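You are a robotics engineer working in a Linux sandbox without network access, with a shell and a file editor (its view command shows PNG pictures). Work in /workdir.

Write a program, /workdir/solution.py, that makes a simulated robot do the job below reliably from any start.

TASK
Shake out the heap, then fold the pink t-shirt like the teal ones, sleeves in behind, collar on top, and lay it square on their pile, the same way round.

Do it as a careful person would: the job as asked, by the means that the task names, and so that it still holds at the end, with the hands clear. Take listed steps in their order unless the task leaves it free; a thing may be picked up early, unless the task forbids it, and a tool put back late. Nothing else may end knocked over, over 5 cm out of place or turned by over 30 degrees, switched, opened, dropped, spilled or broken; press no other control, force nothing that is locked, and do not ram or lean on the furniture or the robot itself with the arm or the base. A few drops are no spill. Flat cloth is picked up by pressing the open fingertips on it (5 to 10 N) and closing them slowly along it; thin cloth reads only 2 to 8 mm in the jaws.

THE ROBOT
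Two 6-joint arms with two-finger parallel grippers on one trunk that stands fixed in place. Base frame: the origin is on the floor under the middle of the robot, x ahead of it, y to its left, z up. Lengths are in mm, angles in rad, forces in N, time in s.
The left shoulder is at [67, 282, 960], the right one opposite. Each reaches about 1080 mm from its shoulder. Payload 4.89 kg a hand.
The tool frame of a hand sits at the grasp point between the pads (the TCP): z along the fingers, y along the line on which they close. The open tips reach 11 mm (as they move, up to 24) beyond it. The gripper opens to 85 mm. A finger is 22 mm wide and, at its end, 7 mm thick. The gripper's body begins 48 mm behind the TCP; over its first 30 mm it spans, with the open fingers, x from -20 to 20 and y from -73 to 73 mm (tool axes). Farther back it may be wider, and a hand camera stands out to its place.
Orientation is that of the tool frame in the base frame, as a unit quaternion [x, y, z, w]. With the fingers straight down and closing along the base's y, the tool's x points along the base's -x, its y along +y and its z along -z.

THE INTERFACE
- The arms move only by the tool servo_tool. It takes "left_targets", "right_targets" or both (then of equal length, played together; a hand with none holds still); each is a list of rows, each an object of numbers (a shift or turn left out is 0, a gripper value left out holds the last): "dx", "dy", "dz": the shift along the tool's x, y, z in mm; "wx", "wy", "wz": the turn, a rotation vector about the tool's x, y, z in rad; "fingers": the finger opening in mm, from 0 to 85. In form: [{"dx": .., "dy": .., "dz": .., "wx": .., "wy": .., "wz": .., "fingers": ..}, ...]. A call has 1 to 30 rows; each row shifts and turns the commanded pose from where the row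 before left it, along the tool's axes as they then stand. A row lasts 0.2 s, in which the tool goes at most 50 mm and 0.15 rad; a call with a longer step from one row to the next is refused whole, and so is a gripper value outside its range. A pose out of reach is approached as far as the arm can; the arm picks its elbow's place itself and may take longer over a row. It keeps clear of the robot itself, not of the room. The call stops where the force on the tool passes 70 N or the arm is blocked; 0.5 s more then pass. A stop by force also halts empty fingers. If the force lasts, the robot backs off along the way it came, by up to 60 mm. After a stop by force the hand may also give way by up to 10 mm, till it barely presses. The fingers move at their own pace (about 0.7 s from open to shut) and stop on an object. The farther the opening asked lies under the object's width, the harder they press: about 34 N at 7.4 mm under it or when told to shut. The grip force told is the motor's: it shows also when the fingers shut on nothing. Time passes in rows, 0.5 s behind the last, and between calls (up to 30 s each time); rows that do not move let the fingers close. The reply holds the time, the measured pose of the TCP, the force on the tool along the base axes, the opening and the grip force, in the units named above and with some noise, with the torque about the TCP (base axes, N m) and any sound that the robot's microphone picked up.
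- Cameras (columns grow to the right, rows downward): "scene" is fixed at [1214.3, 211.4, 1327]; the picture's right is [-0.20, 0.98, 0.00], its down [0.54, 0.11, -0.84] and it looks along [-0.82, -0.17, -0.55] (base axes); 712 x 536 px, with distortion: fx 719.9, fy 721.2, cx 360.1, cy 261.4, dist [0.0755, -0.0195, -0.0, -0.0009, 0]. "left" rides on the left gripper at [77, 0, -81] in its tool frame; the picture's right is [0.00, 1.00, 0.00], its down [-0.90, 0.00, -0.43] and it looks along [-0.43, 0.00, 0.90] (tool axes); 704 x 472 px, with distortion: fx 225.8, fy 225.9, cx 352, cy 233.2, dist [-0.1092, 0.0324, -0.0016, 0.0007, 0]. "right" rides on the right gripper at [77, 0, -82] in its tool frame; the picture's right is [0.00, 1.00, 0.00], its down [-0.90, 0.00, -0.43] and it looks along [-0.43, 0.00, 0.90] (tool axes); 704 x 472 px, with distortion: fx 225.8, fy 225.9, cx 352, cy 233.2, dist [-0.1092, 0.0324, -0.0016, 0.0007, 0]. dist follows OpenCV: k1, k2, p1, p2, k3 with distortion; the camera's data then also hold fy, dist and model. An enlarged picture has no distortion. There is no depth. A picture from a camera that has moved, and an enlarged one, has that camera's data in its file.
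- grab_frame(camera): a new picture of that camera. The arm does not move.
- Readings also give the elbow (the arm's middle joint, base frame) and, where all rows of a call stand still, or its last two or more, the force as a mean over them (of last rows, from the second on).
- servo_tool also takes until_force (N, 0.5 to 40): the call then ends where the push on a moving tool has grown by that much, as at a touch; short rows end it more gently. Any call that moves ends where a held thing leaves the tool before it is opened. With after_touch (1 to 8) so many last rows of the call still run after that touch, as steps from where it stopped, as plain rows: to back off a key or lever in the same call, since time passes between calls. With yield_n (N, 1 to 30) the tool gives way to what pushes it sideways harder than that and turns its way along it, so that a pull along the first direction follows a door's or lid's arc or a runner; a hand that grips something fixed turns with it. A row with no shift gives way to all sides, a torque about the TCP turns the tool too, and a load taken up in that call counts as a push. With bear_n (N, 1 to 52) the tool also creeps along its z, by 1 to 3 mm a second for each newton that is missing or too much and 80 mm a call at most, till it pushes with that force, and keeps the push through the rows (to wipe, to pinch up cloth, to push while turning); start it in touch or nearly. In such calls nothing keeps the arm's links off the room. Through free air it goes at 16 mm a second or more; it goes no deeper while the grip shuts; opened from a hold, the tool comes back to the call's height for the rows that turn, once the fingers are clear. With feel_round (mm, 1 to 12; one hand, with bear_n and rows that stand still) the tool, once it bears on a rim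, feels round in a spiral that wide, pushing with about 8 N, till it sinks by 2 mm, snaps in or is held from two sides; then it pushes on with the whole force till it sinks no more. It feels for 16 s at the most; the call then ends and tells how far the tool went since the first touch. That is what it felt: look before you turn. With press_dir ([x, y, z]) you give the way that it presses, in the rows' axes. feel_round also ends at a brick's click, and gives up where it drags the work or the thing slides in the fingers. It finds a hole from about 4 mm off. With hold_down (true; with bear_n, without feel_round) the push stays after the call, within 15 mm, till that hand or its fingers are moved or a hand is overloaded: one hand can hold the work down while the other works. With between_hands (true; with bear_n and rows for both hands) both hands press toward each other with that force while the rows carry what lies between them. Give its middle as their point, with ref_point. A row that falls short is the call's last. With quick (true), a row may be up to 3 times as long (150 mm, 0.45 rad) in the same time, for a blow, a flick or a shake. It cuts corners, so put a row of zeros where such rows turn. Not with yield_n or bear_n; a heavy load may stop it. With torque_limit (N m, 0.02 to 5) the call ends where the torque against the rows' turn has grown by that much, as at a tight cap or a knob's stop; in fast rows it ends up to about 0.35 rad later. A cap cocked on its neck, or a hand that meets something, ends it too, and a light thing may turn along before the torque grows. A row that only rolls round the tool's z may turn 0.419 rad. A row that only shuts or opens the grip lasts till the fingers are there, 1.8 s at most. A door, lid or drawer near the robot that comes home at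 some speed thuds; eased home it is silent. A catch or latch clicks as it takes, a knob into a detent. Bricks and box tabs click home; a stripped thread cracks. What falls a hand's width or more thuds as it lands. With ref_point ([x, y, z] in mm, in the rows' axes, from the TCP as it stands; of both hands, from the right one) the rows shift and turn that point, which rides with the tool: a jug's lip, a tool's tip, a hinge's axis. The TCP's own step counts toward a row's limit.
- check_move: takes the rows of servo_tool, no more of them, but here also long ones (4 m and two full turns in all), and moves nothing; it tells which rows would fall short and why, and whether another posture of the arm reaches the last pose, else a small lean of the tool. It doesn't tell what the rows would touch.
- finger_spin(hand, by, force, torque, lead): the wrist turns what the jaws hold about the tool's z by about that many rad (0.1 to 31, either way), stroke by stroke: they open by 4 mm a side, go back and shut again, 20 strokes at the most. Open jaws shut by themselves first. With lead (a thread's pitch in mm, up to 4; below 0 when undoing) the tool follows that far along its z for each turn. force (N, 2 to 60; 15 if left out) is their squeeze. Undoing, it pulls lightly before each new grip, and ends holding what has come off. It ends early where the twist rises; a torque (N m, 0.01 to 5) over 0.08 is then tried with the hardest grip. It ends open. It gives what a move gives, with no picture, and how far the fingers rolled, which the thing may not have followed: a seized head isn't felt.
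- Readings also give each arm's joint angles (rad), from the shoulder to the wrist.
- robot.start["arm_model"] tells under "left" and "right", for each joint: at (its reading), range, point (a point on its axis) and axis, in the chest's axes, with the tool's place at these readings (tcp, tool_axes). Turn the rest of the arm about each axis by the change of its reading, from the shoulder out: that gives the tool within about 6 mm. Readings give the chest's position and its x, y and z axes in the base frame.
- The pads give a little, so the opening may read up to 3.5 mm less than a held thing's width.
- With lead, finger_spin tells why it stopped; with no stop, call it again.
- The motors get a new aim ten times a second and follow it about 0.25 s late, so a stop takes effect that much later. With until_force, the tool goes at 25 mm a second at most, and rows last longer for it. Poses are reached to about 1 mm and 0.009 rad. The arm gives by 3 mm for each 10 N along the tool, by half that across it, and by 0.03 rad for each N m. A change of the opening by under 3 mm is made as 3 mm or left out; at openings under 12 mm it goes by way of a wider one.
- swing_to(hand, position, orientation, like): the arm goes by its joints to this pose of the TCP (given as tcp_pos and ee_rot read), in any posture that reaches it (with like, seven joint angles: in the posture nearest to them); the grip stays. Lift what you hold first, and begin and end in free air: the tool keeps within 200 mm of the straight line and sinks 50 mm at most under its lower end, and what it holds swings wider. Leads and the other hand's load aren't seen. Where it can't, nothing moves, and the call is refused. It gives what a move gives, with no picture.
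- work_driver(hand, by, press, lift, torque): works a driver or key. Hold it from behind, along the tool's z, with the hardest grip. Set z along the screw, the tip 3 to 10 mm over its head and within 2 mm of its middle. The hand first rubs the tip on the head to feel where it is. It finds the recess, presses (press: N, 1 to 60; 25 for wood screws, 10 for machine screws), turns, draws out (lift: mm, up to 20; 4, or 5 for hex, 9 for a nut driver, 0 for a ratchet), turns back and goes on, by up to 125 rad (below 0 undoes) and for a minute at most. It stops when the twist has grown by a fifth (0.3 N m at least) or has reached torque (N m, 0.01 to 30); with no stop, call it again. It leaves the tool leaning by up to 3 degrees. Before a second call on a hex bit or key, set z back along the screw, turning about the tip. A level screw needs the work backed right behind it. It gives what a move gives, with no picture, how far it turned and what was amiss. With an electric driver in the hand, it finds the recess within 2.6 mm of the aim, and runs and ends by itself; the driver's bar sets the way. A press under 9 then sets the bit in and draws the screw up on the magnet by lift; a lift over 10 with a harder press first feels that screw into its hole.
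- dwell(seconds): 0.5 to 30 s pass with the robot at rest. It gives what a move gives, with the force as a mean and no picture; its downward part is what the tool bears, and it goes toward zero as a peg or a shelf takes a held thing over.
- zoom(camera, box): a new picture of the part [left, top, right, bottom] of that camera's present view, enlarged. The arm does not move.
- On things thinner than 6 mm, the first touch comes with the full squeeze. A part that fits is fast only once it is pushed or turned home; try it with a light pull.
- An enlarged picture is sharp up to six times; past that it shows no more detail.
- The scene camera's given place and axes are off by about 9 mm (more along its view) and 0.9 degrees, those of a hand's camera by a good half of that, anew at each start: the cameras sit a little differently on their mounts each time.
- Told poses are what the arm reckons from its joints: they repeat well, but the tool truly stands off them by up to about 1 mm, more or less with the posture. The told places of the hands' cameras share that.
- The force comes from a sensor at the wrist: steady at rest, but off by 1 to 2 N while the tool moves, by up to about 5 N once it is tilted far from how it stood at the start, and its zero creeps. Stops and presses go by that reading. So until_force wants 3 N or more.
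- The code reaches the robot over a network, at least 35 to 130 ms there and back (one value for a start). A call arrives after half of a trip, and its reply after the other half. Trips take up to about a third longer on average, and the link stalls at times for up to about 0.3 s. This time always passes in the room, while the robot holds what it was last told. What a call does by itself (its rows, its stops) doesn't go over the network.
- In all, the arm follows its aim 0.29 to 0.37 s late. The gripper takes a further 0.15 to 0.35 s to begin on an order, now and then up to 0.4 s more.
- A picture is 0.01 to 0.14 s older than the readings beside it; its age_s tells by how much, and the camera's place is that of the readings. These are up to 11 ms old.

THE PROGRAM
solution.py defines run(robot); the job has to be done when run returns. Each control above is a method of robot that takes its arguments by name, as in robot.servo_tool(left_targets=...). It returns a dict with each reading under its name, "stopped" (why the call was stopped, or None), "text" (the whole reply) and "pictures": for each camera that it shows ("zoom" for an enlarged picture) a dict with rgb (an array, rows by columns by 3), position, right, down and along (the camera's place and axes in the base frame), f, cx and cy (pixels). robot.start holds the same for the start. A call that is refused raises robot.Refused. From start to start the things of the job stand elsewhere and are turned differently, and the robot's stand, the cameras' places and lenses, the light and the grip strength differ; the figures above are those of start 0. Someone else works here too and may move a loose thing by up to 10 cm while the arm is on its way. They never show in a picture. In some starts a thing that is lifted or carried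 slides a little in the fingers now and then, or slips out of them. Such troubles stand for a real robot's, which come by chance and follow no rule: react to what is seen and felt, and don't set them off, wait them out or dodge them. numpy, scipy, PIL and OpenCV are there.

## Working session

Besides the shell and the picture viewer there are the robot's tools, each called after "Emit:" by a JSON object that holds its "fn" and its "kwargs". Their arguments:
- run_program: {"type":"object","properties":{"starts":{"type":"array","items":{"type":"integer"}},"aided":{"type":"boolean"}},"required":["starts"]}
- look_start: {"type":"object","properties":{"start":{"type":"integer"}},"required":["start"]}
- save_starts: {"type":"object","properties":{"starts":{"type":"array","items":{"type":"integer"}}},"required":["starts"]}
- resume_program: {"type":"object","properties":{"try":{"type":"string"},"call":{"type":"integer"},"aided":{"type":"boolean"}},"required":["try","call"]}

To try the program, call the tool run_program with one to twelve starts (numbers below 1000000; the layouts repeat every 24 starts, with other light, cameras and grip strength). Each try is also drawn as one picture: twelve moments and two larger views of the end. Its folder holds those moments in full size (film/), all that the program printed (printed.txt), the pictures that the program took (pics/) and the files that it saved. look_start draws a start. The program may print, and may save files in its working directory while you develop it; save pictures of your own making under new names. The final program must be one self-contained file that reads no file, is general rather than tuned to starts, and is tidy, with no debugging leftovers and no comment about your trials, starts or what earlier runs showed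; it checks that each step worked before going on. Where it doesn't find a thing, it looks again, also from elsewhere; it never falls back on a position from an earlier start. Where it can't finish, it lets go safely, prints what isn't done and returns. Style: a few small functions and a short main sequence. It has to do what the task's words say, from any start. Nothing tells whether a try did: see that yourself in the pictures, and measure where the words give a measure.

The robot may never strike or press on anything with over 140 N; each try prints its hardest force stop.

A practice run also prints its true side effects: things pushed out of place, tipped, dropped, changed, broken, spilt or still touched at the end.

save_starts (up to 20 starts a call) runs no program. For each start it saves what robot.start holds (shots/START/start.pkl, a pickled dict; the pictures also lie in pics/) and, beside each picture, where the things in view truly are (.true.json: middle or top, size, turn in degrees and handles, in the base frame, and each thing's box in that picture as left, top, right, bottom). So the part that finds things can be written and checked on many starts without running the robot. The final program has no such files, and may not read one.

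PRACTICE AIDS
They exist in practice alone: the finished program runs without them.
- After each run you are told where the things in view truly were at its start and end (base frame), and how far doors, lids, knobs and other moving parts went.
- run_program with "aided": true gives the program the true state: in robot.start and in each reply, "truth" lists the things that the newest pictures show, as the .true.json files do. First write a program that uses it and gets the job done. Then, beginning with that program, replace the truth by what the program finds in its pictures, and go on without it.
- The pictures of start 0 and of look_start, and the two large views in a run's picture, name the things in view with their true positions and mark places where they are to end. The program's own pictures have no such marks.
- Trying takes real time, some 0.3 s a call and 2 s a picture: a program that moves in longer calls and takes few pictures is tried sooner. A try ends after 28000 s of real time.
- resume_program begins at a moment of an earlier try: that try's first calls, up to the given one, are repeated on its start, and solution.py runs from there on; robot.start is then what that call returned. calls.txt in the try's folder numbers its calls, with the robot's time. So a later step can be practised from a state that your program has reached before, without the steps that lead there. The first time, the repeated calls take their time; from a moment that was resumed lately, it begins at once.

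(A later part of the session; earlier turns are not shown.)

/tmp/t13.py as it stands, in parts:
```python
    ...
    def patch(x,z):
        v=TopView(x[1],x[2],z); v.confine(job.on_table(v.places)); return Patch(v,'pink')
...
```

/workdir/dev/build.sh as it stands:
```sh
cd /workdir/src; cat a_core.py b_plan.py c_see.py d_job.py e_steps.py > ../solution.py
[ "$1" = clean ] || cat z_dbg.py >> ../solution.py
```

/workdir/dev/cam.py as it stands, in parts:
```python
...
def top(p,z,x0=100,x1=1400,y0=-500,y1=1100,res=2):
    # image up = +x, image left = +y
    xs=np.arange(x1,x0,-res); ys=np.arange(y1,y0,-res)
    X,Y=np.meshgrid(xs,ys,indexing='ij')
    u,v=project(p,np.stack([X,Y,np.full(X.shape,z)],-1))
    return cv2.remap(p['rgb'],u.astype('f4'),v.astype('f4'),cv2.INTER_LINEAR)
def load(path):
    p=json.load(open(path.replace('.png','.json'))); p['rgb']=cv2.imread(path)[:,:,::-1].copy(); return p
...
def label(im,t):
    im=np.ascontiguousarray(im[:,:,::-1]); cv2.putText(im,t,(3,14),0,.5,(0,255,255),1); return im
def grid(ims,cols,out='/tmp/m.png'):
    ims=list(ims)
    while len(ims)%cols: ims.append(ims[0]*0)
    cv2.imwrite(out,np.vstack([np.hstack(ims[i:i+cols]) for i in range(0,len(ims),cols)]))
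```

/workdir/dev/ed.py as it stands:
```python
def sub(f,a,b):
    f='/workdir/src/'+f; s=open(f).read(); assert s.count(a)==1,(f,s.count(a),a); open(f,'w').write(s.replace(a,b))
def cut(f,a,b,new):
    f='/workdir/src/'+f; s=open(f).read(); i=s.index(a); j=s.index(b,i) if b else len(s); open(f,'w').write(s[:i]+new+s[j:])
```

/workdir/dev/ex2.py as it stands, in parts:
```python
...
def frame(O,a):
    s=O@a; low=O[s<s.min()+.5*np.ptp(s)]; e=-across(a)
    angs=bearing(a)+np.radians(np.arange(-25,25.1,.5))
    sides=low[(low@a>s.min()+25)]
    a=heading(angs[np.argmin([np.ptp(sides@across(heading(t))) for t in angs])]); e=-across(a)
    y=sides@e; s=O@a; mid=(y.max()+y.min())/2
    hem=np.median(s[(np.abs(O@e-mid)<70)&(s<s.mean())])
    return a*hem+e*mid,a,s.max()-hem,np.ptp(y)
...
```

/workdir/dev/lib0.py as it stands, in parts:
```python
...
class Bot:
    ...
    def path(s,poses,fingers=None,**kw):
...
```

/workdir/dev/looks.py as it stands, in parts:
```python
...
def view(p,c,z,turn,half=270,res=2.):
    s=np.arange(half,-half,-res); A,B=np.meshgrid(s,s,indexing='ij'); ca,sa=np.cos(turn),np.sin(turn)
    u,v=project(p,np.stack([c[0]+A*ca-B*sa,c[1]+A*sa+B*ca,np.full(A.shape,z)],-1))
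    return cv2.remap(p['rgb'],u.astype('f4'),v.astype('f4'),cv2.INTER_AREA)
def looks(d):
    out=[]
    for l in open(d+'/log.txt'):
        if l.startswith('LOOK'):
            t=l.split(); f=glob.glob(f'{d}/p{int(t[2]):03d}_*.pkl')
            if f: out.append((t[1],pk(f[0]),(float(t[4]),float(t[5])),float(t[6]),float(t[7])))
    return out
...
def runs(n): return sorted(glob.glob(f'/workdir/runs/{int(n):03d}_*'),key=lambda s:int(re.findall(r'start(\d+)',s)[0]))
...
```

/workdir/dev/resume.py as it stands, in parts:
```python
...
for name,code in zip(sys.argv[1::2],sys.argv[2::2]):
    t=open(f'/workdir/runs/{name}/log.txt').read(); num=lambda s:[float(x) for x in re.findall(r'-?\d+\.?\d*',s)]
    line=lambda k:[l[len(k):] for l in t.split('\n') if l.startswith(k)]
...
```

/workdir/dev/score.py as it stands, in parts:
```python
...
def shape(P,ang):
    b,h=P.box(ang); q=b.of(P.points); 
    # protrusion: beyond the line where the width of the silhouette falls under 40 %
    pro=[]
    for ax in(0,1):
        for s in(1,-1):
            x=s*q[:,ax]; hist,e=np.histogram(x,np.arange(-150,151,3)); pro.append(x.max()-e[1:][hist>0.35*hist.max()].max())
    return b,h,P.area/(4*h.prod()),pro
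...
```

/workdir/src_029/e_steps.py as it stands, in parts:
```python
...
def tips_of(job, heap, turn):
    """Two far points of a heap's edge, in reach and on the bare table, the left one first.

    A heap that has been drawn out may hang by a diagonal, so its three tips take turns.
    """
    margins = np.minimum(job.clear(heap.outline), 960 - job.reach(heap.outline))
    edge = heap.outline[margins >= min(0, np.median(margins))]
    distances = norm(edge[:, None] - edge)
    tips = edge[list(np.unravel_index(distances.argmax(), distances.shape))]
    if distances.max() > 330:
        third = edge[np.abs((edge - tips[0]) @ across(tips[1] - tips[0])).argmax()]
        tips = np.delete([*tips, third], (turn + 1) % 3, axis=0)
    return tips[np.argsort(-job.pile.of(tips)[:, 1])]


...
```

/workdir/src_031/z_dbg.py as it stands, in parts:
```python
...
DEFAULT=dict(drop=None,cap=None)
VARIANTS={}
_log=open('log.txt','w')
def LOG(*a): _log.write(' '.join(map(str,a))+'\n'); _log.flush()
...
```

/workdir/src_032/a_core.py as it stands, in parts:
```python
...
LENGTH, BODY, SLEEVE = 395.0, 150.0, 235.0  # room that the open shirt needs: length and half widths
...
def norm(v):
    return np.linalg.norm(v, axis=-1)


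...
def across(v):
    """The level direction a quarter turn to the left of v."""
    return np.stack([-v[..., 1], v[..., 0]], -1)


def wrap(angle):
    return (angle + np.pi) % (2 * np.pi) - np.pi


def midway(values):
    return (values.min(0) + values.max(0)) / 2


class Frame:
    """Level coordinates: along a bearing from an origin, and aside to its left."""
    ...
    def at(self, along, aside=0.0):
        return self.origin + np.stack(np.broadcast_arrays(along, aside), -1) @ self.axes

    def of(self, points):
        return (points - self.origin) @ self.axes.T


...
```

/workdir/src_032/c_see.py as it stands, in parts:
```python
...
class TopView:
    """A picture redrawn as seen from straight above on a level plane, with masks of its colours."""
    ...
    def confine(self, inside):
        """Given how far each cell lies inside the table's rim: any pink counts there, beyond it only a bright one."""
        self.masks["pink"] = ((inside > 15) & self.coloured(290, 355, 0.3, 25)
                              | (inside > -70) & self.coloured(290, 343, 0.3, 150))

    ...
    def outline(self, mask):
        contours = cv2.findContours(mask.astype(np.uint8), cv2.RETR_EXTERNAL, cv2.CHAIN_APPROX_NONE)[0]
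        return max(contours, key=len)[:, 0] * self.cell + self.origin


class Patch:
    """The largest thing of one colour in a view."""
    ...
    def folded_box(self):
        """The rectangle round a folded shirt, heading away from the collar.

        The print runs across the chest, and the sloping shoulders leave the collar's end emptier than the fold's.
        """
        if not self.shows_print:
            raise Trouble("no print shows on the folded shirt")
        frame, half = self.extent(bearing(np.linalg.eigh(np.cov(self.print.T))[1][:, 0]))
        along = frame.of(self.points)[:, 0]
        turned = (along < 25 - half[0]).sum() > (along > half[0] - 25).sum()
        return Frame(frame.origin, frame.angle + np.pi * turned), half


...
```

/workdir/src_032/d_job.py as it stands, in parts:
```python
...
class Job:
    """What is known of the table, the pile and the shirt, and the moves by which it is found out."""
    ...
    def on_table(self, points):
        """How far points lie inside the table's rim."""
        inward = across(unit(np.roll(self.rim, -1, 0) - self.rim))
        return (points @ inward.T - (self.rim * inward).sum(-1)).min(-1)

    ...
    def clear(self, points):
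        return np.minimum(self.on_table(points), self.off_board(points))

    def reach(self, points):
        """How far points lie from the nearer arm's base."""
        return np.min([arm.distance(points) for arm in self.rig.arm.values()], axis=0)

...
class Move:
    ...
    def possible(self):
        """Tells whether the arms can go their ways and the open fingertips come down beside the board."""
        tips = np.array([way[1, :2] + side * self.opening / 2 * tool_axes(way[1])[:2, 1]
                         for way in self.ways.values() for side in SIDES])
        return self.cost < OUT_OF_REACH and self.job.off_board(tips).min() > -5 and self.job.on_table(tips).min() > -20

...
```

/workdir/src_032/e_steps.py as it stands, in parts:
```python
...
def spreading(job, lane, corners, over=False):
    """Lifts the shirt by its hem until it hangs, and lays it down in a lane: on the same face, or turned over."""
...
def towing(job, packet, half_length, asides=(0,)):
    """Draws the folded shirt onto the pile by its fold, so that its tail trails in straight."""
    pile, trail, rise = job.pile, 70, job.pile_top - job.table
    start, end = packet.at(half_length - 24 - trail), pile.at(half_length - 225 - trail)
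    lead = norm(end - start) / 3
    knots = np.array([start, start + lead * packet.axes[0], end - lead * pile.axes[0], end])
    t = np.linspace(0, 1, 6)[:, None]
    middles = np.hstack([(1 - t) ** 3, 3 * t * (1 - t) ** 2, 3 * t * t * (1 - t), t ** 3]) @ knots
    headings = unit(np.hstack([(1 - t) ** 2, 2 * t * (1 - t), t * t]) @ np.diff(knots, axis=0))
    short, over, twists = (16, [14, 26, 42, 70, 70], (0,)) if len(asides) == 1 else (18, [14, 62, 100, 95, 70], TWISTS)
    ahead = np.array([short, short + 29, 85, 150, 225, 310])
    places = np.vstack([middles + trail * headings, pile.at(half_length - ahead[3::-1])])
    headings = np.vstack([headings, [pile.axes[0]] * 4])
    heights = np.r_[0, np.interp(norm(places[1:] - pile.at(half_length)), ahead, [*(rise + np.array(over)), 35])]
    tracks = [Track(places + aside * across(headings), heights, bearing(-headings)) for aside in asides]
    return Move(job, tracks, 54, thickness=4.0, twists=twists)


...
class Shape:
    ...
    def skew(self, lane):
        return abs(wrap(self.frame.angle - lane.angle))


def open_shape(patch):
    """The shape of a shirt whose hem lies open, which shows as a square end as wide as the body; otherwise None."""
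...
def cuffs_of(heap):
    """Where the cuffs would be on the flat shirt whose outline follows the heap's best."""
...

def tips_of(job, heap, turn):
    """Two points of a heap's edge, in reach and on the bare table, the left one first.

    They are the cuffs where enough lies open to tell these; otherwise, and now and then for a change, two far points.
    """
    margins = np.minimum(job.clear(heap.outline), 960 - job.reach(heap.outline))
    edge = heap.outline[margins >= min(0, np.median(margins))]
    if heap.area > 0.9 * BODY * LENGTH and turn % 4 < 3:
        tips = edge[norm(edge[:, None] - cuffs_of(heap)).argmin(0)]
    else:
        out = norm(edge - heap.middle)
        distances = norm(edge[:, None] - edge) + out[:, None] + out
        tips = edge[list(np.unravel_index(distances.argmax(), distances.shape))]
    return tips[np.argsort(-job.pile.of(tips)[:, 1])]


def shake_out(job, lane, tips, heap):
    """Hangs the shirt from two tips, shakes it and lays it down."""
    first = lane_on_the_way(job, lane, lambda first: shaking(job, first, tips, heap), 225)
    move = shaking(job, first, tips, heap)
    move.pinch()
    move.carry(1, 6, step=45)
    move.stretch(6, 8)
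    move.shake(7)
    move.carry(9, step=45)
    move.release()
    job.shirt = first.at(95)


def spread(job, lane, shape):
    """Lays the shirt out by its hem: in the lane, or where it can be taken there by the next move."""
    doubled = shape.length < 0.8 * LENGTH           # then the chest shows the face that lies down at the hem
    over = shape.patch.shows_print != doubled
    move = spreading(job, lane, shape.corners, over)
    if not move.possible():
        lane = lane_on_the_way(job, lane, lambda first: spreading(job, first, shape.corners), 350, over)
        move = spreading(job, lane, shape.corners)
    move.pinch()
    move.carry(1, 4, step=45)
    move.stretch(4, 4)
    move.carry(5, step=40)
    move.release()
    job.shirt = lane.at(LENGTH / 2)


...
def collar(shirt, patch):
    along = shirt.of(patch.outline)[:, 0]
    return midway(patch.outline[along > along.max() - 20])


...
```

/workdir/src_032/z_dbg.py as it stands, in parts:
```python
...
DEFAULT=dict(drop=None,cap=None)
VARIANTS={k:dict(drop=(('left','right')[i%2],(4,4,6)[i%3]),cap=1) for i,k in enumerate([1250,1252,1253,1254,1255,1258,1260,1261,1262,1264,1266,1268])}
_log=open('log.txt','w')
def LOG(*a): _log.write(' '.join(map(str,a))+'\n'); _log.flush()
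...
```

View /tmp/m.png

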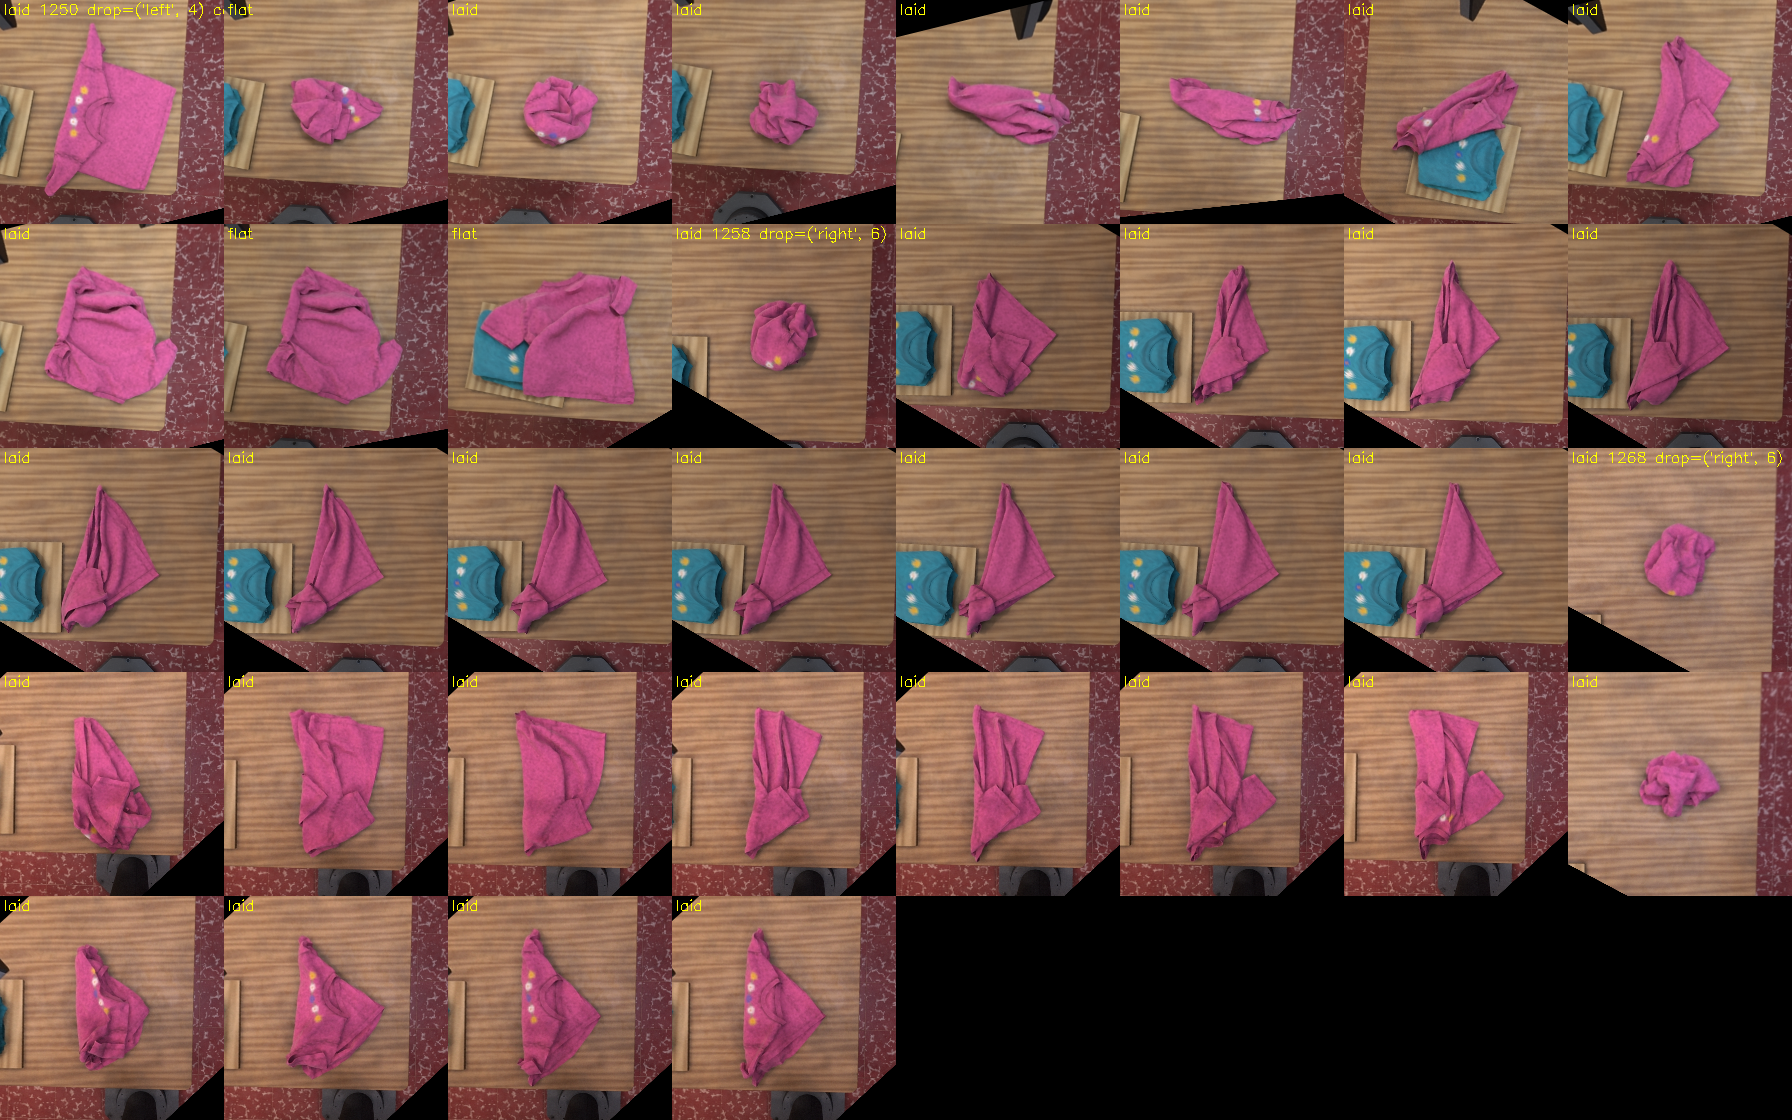

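```bash
cd /workdir; cat > /tmp/t18.py <<'EOF'
import sys,re,pickle; sys.path.insert(0,'/workdir/dev')
from stats import *
G={}; exec(''.join(open('/workdir/src/'+f).read() for f in('a_core.py','b_plan.py','c_see.py')),G); globals().update({k:v for k,v in G.items() if k in('TopView','Patch','Frame','wrap','midway','bearing','norm')})
L=pickle.load(open('/workdir/dev/layouts.pkl','rb'))
R=[]
for n in sys.argv[1:]:
  for d in runs(n):
    s=int(d.split('start')[1].split('_')[0]); top=L[s%24]['things']['folded teal t-shirt']; T=Frame(top['centre'][:2],np.radians(top['yaw']-90))
    tag,p,c,z,turn=[x for x in looks(d) if x[0]=='pile'][-1]
    v=TopView(p,c,z+2); P=Patch(v,'teal'); b,h=P.folded_box()
    v2=TopView(p,c,z+14); P2=Patch(v2,'teal')
    R.append([s%24,*T.of(b.origin),np.degrees(wrap(b.angle-T.angle)),*2*h,midway(T.of(P.print))[1],T.of(P.print).mean(0)[1],midway(T.of(P2.print))[1],np.ptp(T.of(P.print)[:,1])])
R=np.array(R); np.set_printoptions(precision=1,suppress=True,linewidth=150); print('L along aside turn len wid printmid printmean printmid_top span'); print(R.mean(0)); print(R.std(0)); print(R.min(0)); print(R.max(0))
EOF
python /tmp/t18.py 025 026 029 031 032;  python dev/looks.py 32 1 2 4 7 8 -t again,placed,smooth -r 1.0 -H 150 -c 6; for k in 1252 1253 1255 1261 1262; do grep -A12 "STEP lay_on" runs/032_start$k/log.txt | grep "^MOVE\|^PILE"; done; for k in 026_start1159 031_start1231 025_start1156 025_start1157 025_start1165 026_start1166; do grep -A12 "STEP lay_on" runs/$k/log.txt | grep "^MOVE"; done
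```

```text
L along aside turn len wid printmid printmean printmid_top span
[ 10.1  -0.5   3.1  -0.5 195.3 180.6   0.4   0.6   2.2 133. ]
[6.8 2.2 1.6 0.5 2.1 1.5 1.7 1.7 1.7 1.5]
[  0.  -15.4  -7.1  -2.4 190.5 177.9  -9.7 -10.2  -7.9 130.5]
[ 23.    2.3   5.8   0.7 200.3 184.9   3.    3.2   4.4 136.9]
PILE [643.3 456.7] 93.1 [197. 182.]
MOVE cost 0.0 [('l', [727, 25], [639, 533], 'lean0.0', 'twist0.00')]
PILE [698.1 477.2] 92.3 [195. 181.]
MOVE cost 0.0 [('l', [759, 64], [695, 553], 'lean0.0', 'twist0.00')]
PILE [386.  657.4] 85.2 [200. 183.]
MOVE cost 0.2 [('l', [454, 254], [392, 736], 'lean0.0', 'twist0.00')]
PILE [692.  471.8] 81.7 [195. 179.]
MOVE cost 0.0 [('l', [762, 76], [703, 552], 'lean0.0', 'twist0.00')]
PILE [680.9 433.8] 90.4 [198. 183.]
MOVE cost 0.0 [('l', [767, 50], [680, 510], 'lean0.0', 'twist0.00')]
MOVE cost 0.2 [('l', [485, 271], [388, 741], 'lean0.0', 'twist0.00')]
MOVE cost 0.2 [('l', [475, 265], [390, 740], 'lean0.0', 'twist0.00')]
MOVE cost 0.0 [('l', [723, 30], [638, 542], 'lean0.0', 'twist0.00')]
MOVE cost 0.0 [('l', [770, 77], [694, 568], 'lean0.0', 'twist0.00')]
MOVE cost 0.0 [('l', [770, 75], [704, 556], 'lean0.0', 'twist0.00')]
MOVE cost 0.0 [('l', [769, 57], [681, 517], 'lean0.0', 'twist0.00')]
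```

View /tmp/m.png

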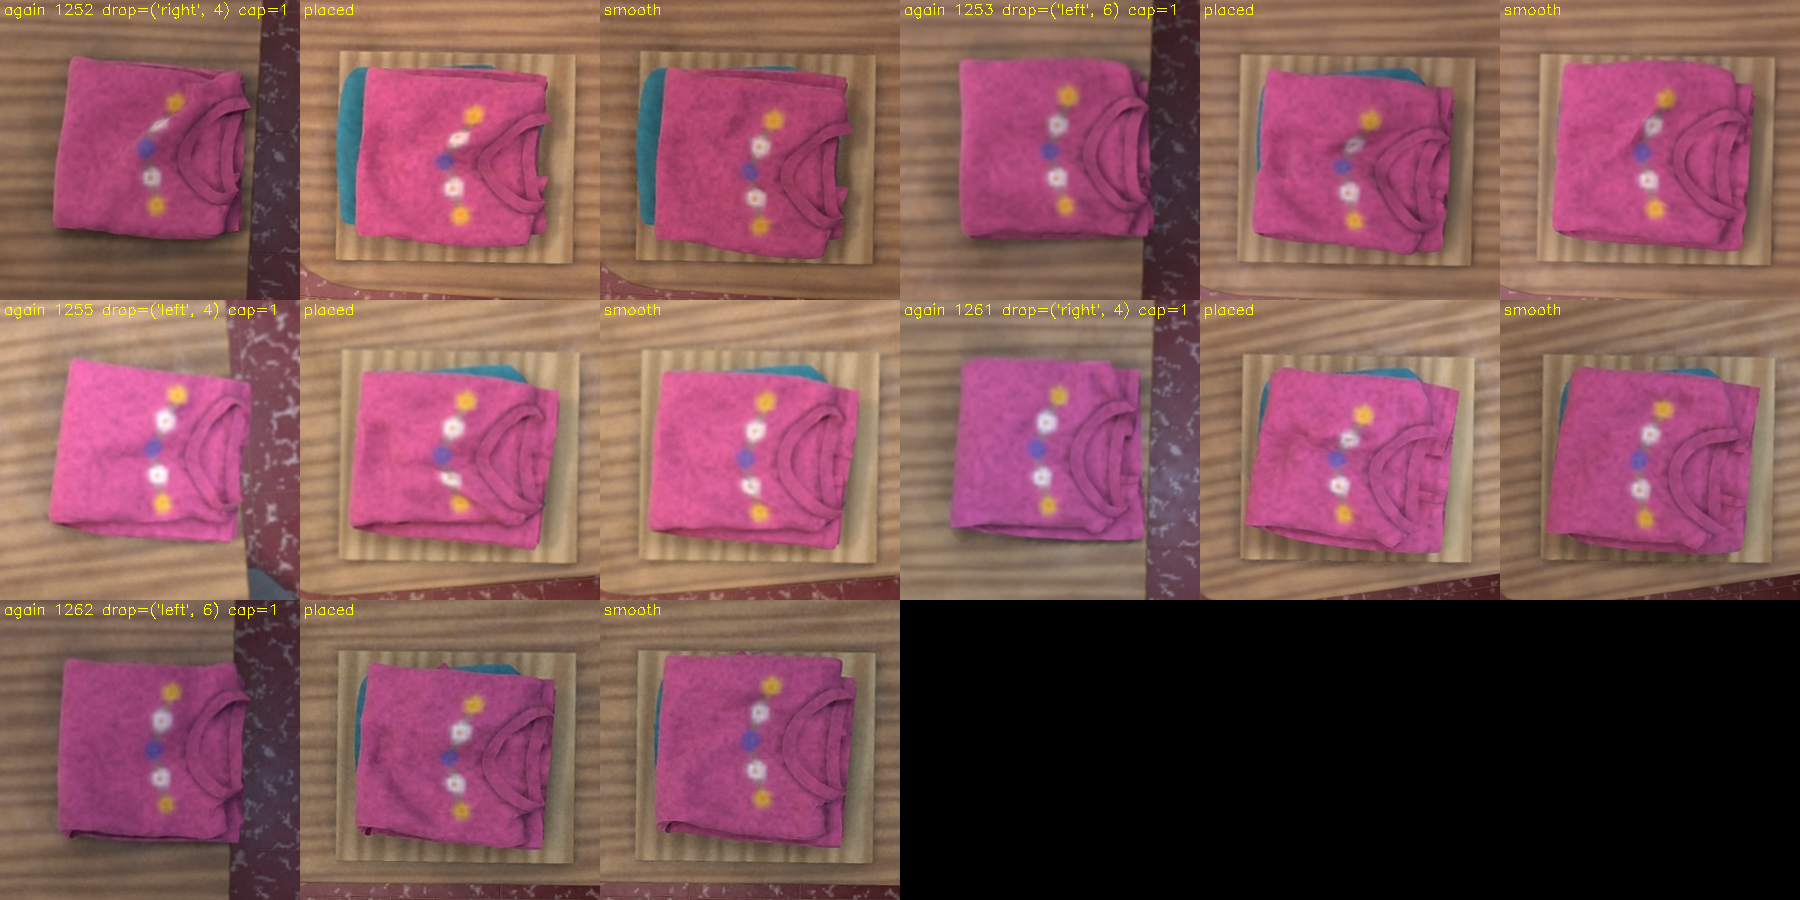

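```bash
cd /workdir; cat > /tmp/e4.py <<'EOF'
exec(open('dev/ed.py').read())
sub('e_steps.py','(16, [14, 26, 42, 70, 70], (0,)) if len(asides) == 1 else (18,','(13, [14, 26, 42, 70, 70], (0,)) if len(asides) == 1 else (16,')
sub('e_steps.py','''    doubled = shape.length < 0.8 * LENGTH           # then the chest shows the face that lies down at the hem
    over = shape.patch.shows_print != doubled
''','''    over = shape.patch.shows_print
    if shape.length < 0.8 * LENGTH:         # the chest is doubled back: its print shows if the rest lies face down
        over = not over and shape.skew(lane) > 2
''')
cut('e_steps.py','def tips_of(','def shake_out(','''def tips_of(job, heap, turn):
    """Two points of a heap's edge, in reach and on the bare table, the left one first.

    They are the cuffs where enough lies open to tell these, and otherwise two far points. A shirt may hang by the
    same wrong pair again and again, so at every fourth turn one of these is changed for a third tip.
    """
    margins = np.minimum(job.clear(heap.outline), 960 - job.reach(heap.outline))
    edge = heap.outline[margins >= min(0, np.median(margins))]
    out = norm(edge - heap.middle)
    distances = norm(edge[:, None] - edge) + out[:, None] + out
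    tips = edge[list(np.unravel_index(distances.argmax(), distances.shape))]
    if turn % 4 == 3 and norm(tips[1] - tips[0]) > 330:
        tips[turn // 4 % 2] = edge[np.abs((edge - tips[0]) @ across(tips[1] - tips[0])).argmax()]
    elif heap.area > 0.9 * BODY * LENGTH:
        tips = edge[norm(edge[:, None] - cuffs_of(heap)).argmin(0)]
    return tips[np.argsort(-job.pile.of(tips)[:, 1])]


''')
sub('c_see.py','''        """The rectangle round a folded shirt, heading away from the collar.
''','''        """The rectangle of the topmost folded shirt, heading away from the collar.
''')
sub('c_see.py','''        return Frame(frame.origin, frame.angle + np.pi * turned), half''','''        return Frame(frame.at(0, frame.of(self.print)[:, 1].mean()), frame.angle + np.pi * turned), half''')
cut('z_dbg.py',"VARIANTS={k:","_log=open","VARIANTS={}\n")
EOF
python /tmp/e4.py; sh dev/build.sh; awk 'length>120' src/[a-e]_*.py; python /tmp/t18.py 025 026 029 031 032
cat > /tmp/t19.py <<'EOF'
import glob,re,numpy as np,pickle,sys
sys.path.insert(0,'/workdir/dev')
from looks import looks,pk,grid,label,view
src=''.join(open(f'/workdir/src/{f}').read() for f in('a_core.py','b_plan.py','c_see.py','d_job.py','e_steps.py'))
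exec(src)
num=lambda s:[float(x) for x in re.findall(r'-?\d+\.?\d*',s)]
class R: start=pickle.load(open('/workdir/shots/0/start.pkl','rb'))
ims=[]
for f in sorted(glob.glob('/workdir/runs/032_start*/log.txt')):
    k=int(f.split('start')[1].split('/')[0])
    t=open(f).read(); line=lambda k:[l[len(k):] for l in t.split('\n') if l.startswith(k)]
    job=Job(R); job.table=740; job.pile_top=790; p=num(line('PILE')[0]); job.pile=Frame(p[:2],np.radians(p[2])); job.pile_half=np.array(p[3:5])/2; job.rim=np.array(eval(line('RIM')[0]),float)
    LK=[l for l in looks(f[:-8]) if l[0] in('start','laid','flat')]; LK=LK[[l[0] for l in LK].index('laid')-1:]
    for turn in (2,3,4,7):
        if turn>=len(LK): ims.append(ims[0]*0); continue
        L=LK[turn]
        v=TopView(L[1],L[2],742); v.confine(job.on_table(v.places)); heap=Patch(v,'pink')
        tips=tips_of(job,heap,turn)
        im=view(L[1],L[2],742,0,290,2.6)
        px=lambda q:(int((290-(q[1]-L[2][1]))/2.6),int((290-(q[0]-L[2][0]))/2.6))
        for q in tips: cv2.circle(im,px(q),4,(255,255,0),-1)
        ims.append(label(im,f'{k} t{turn} a{heap.area/1000:.0f}'))
grid(ims,8)
EOF
python /tmp/t19.py
```

```text
L along aside turn len wid printmid printmean printmid_top span
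[ 10.1  -0.6   0.5  -0.5 195.3 180.6   0.4   0.6   2.2 133. ]
[6.8 2.2 1.8 0.5 2.1 1.5 1.7 1.7 1.7 1.5]
[  0.  -15.6 -10.7  -2.4 190.5 177.9  -9.7 -10.2  -7.9 130.5]
[ 23.    2.3   3.2   0.7 200.3 184.9   3.    3.2   4.4 136.9]
```

View /tmp/m.png

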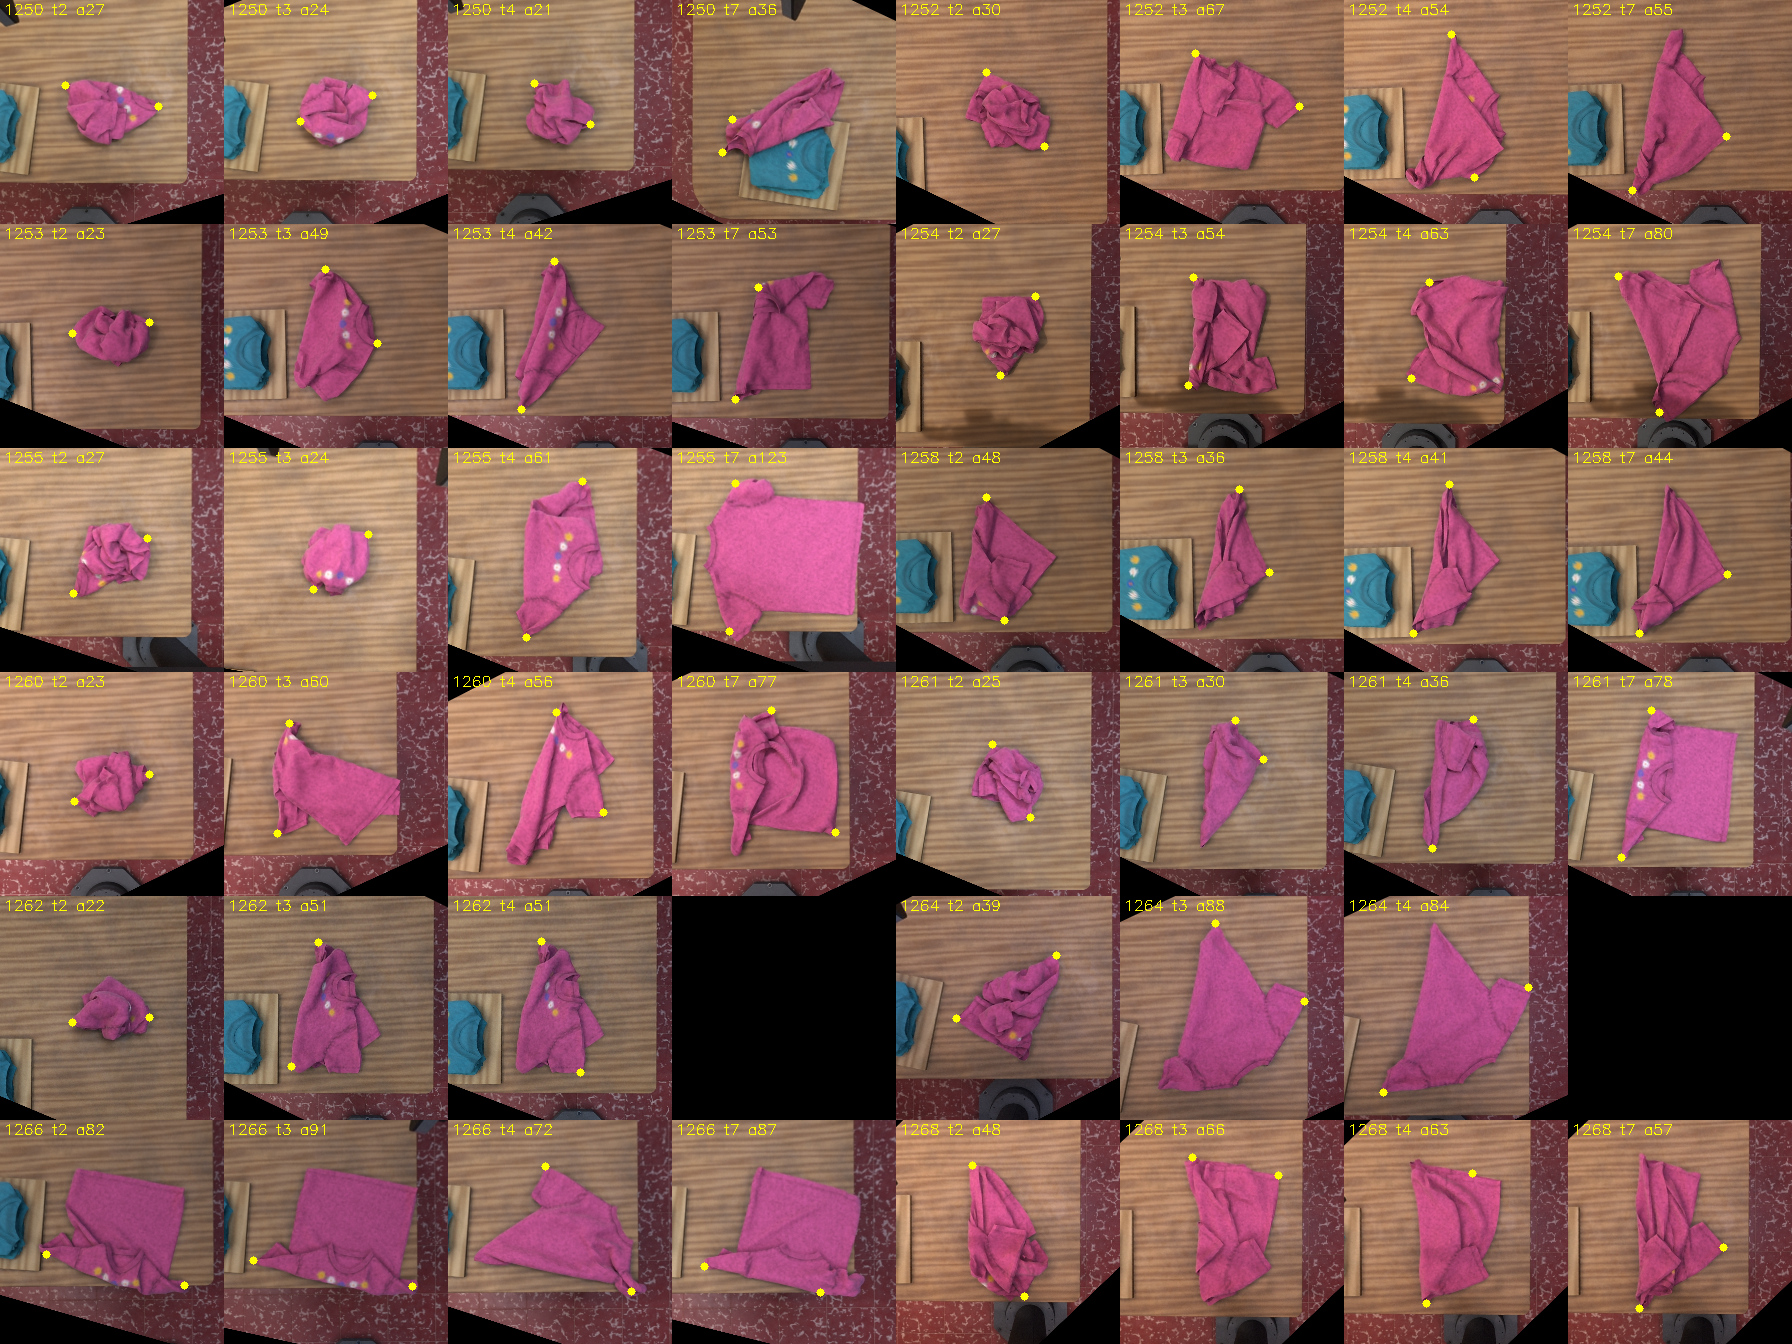

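```bash
cd /workdir; cat > /tmp/e5.py <<'EOF'
exec(open('dev/ed.py').read())
sub('e_steps.py','''    if turn % 4 == 3 and norm(tips[1] - tips[0]) > 330:
        tips[turn // 4 % 2] = edge[np.abs((edge - tips[0]) @ across(tips[1] - tips[0])).argmax()]
''','''    third = edge[np.abs((edge - tips[0]) @ across(tips[1] - tips[0])).argmax()]
    if turn % 4 == 3 and norm(tips - third).min() > 200:
        tips[turn // 4 % 2] = third
''')
EOF
python /tmp/e5.py; sh dev/build.sh; export OMP_NUM_THREADS=1; python dev/mock.py 18 22 | cut -c1-200
cat > /tmp/t20.py <<'EOF'
# replay the decision after the first shake on all logged tries
import glob,re,numpy as np,pickle,sys
sys.path.insert(0,'/workdir/dev')
from looks import looks
src=''.join(open(f'/workdir/src/{f}').read() for f in('a_core.py','b_plan.py','c_see.py','d_job.py','e_steps.py'))
exec(src)
num=lambda s:[float(x) for x in re.findall(r'-?\d+\.?\d*',s)]
class R: start=pickle.load(open('/workdir/shots/0/start.pkl','rb'))
fs=sorted(glob.glob('/workdir/runs/02[569]_start*/log.txt')+glob.glob('/workdir/runs/03[012]_start*/log.txt'))[int(sys.argv[1])::2]
for f in fs:
    k=int(f.split('start')[1].split('/')[0])
    t=open(f).read(); line=lambda k:[l[len(k):] for l in t.split('\n') if l.startswith(k)]
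    if ', 6)' in line('variant')[0]: continue
    job=Job(R); job.table=740; job.pile_top=790; p=num(line('PILE')[0]); job.pile=Frame(p[:2],np.radians(p[2])); job.pile_half=np.array(p[3:5])/2; job.rim=np.array(eval(line('RIM')[0]),float)
    p=num(line('LANE')[0]); lane=Frame(p[:2],np.radians(p[2]))
    L=[l for l in looks(f[:-8]) if l[0]=='laid'][0]
    v=TopView(L[1],L[2],742); v.confine(job.on_table(v.places)); patch=Patch(v,'pink'); shape=open_shape(patch)
    if not shape: print(f'L{k%24} {k} no shape'); continue
    over=shape.patch.shows_print
    if shape.length<.8*LENGTH: over=not over and shape.skew(lane)>2
    m=spreading(job,lane,shape.corners,over)
    print(f'L{k%24} {k} len {shape.length:.0f} over {int(over)} cost {m.cost:.1f} ok {int(m.possible())}',flush=True)
EOF
(python /tmp/t20.py 0 > /tmp/o0 & python /tmp/t20.py 1 > /tmp/o1; wait); cat /tmp/o0 /tmp/o1 | sort -V | paste - - - 
```

```text
18 18 sim 160 cpu 22 gap 24 room 9 lane vu[358  90] 47 first [325 149] 77 3.0rl 2.6rl 2.1rl 2.3l 1.7rl 0.0l 
22 22 sim 164 cpu 20 gap 19 room 23 lane vu[426 128] 61 first [332 147] 76 0.8rl 0.6rl 1.1lr 0.2l 0.6rl 0.0l 
L0 1152 len 283 over 0 cost 0.6 ok 1	L0 1176 len 285 over 0 cost 0.8 ok 1	L0 1224 len 283 over 0 cost 0.5 ok 1
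L1 1153 len 278 over 0 cost 7.5 ok 1	L1 1177 len 282 over 0 cost 5.8 ok 1	L1 1225 len 292 over 0 cost 6.1 ok 1
L2 1154 len 269 over 0 cost 2.5 ok 1	L2 1202 len 284 over 0 cost 2.8 ok 1	L2 1250 len 279 over 0 cost 2.8 ok 1
L3 1155 len 279 over 0 cost 3.4 ok 1	L3 1203 len 284 over 0 cost 3.5 ok 1	L3 1227 len 273 over 0 cost 3.4 ok 1
L4 1156 len 265 over 0 cost 1.4 ok 1	L4 1180 len 282 over 0 cost 1.4 ok 1	L4 1252 len 288 over 0 cost 1.4 ok 1
L5 1157 len 286 over 0 cost 2.7 ok 1	L5 1181 len 276 over 0 cost 2.9 ok 1	L5 1205 len 283 over 0 cost 2.5 ok 1
L6 1158 len 275 over 0 cost 1.0 ok 1	L6 1182 len 287 over 0 cost 1.0 ok 1	L6 1254 len 280 over 0 cost 1.0 ok 1
L7 1159 len 275 over 0 cost 3.1 ok 1	L7 1183 len 278 over 0 cost 3.1 ok 1	L7 1207 len 283 over 0 cost 3.1 ok 1
L7 1231 len 273 over 0 cost 3.1 ok 1	L7 1255 len 289 over 0 cost 3.4 ok 1	L8 1160 len 279 over 0 cost 3.5 ok 1
L8 1184 len 276 over 0 cost 3.4 ok 1	L8 1208 len 363 over 1 cost 732.8 ok 0	L8 1232 len 271 over 0 cost 3.5 ok 1
L9 1161 len 267 over 0 cost 0.6 ok 1	L9 1185 len 275 over 0 cost 0.5 ok 1	L9 1233 len 270 over 0 cost 0.9 ok 1
L10 1162 len 280 over 0 cost 1.3 ok 1	L10 1186 len 290 over 0 cost 1.2 ok 1	L11 1163 len 281 over 0 cost 0.3 ok 1
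L11 1187 len 281 over 0 cost 0.3 ok 1	L11 1235 len 285 over 0 cost 0.3 ok 1	L12 1164 len 267 over 0 cost 2.2 ok 1
L12 1188 len 281 over 0 cost 2.2 ok 1	L12 1260 len 284 over 0 cost 2.1 ok 1	L13 1165 len 278 over 0 cost 2.6 ok 1
L13 1189 len 272 over 0 cost 2.6 ok 1	L13 1261 len 274 over 0 cost 3.0 ok 1	L14 1166 len 287 over 0 cost 2.9 ok 1
L15 1167 len 269 over 0 cost 1.7 ok 1	L15 1191 len 270 over 0 cost 1.6 ok 1	L15 1239 no shape
L16 1168 len 276 over 0 cost 0.8 ok 1	L16 1264 len 289 over 0 cost 0.8 ok 1	L17 1169 len 285 over 0 cost 0.5 ok 1
L17 1193 len 285 over 0 cost 0.6 ok 1	L18 1170 len 284 over 0 cost 3.4 ok 1	L18 1194 len 287 over 0 cost 3.8 ok 1
L18 1242 len 279 over 0 cost 3.6 ok 1	L18 1266 len 291 over 0 cost 5.0 ok 1	L19 1171 len 272 over 0 cost 1.2 ok 1
L20 1172 len 263 over 0 cost 0.2 ok 1	L20 1196 len 284 over 0 cost 0.2 ok 1	L21 1173 len 271 over 0 cost 1.3 ok 1
L21 1245 len 273 over 0 cost 1.3 ok 1	L22 1174 len 280 over 0 cost 0.6 ok 1	L22 1198 len 283 over 0 cost 0.6 ok 1
L22 1246 len 279 over 0 cost 0.7 ok 1	L23 1175 len 279 over 0 cost 1.3 ok 1	L23 1247 len 279 over 0 cost 1.2 ok 1
```

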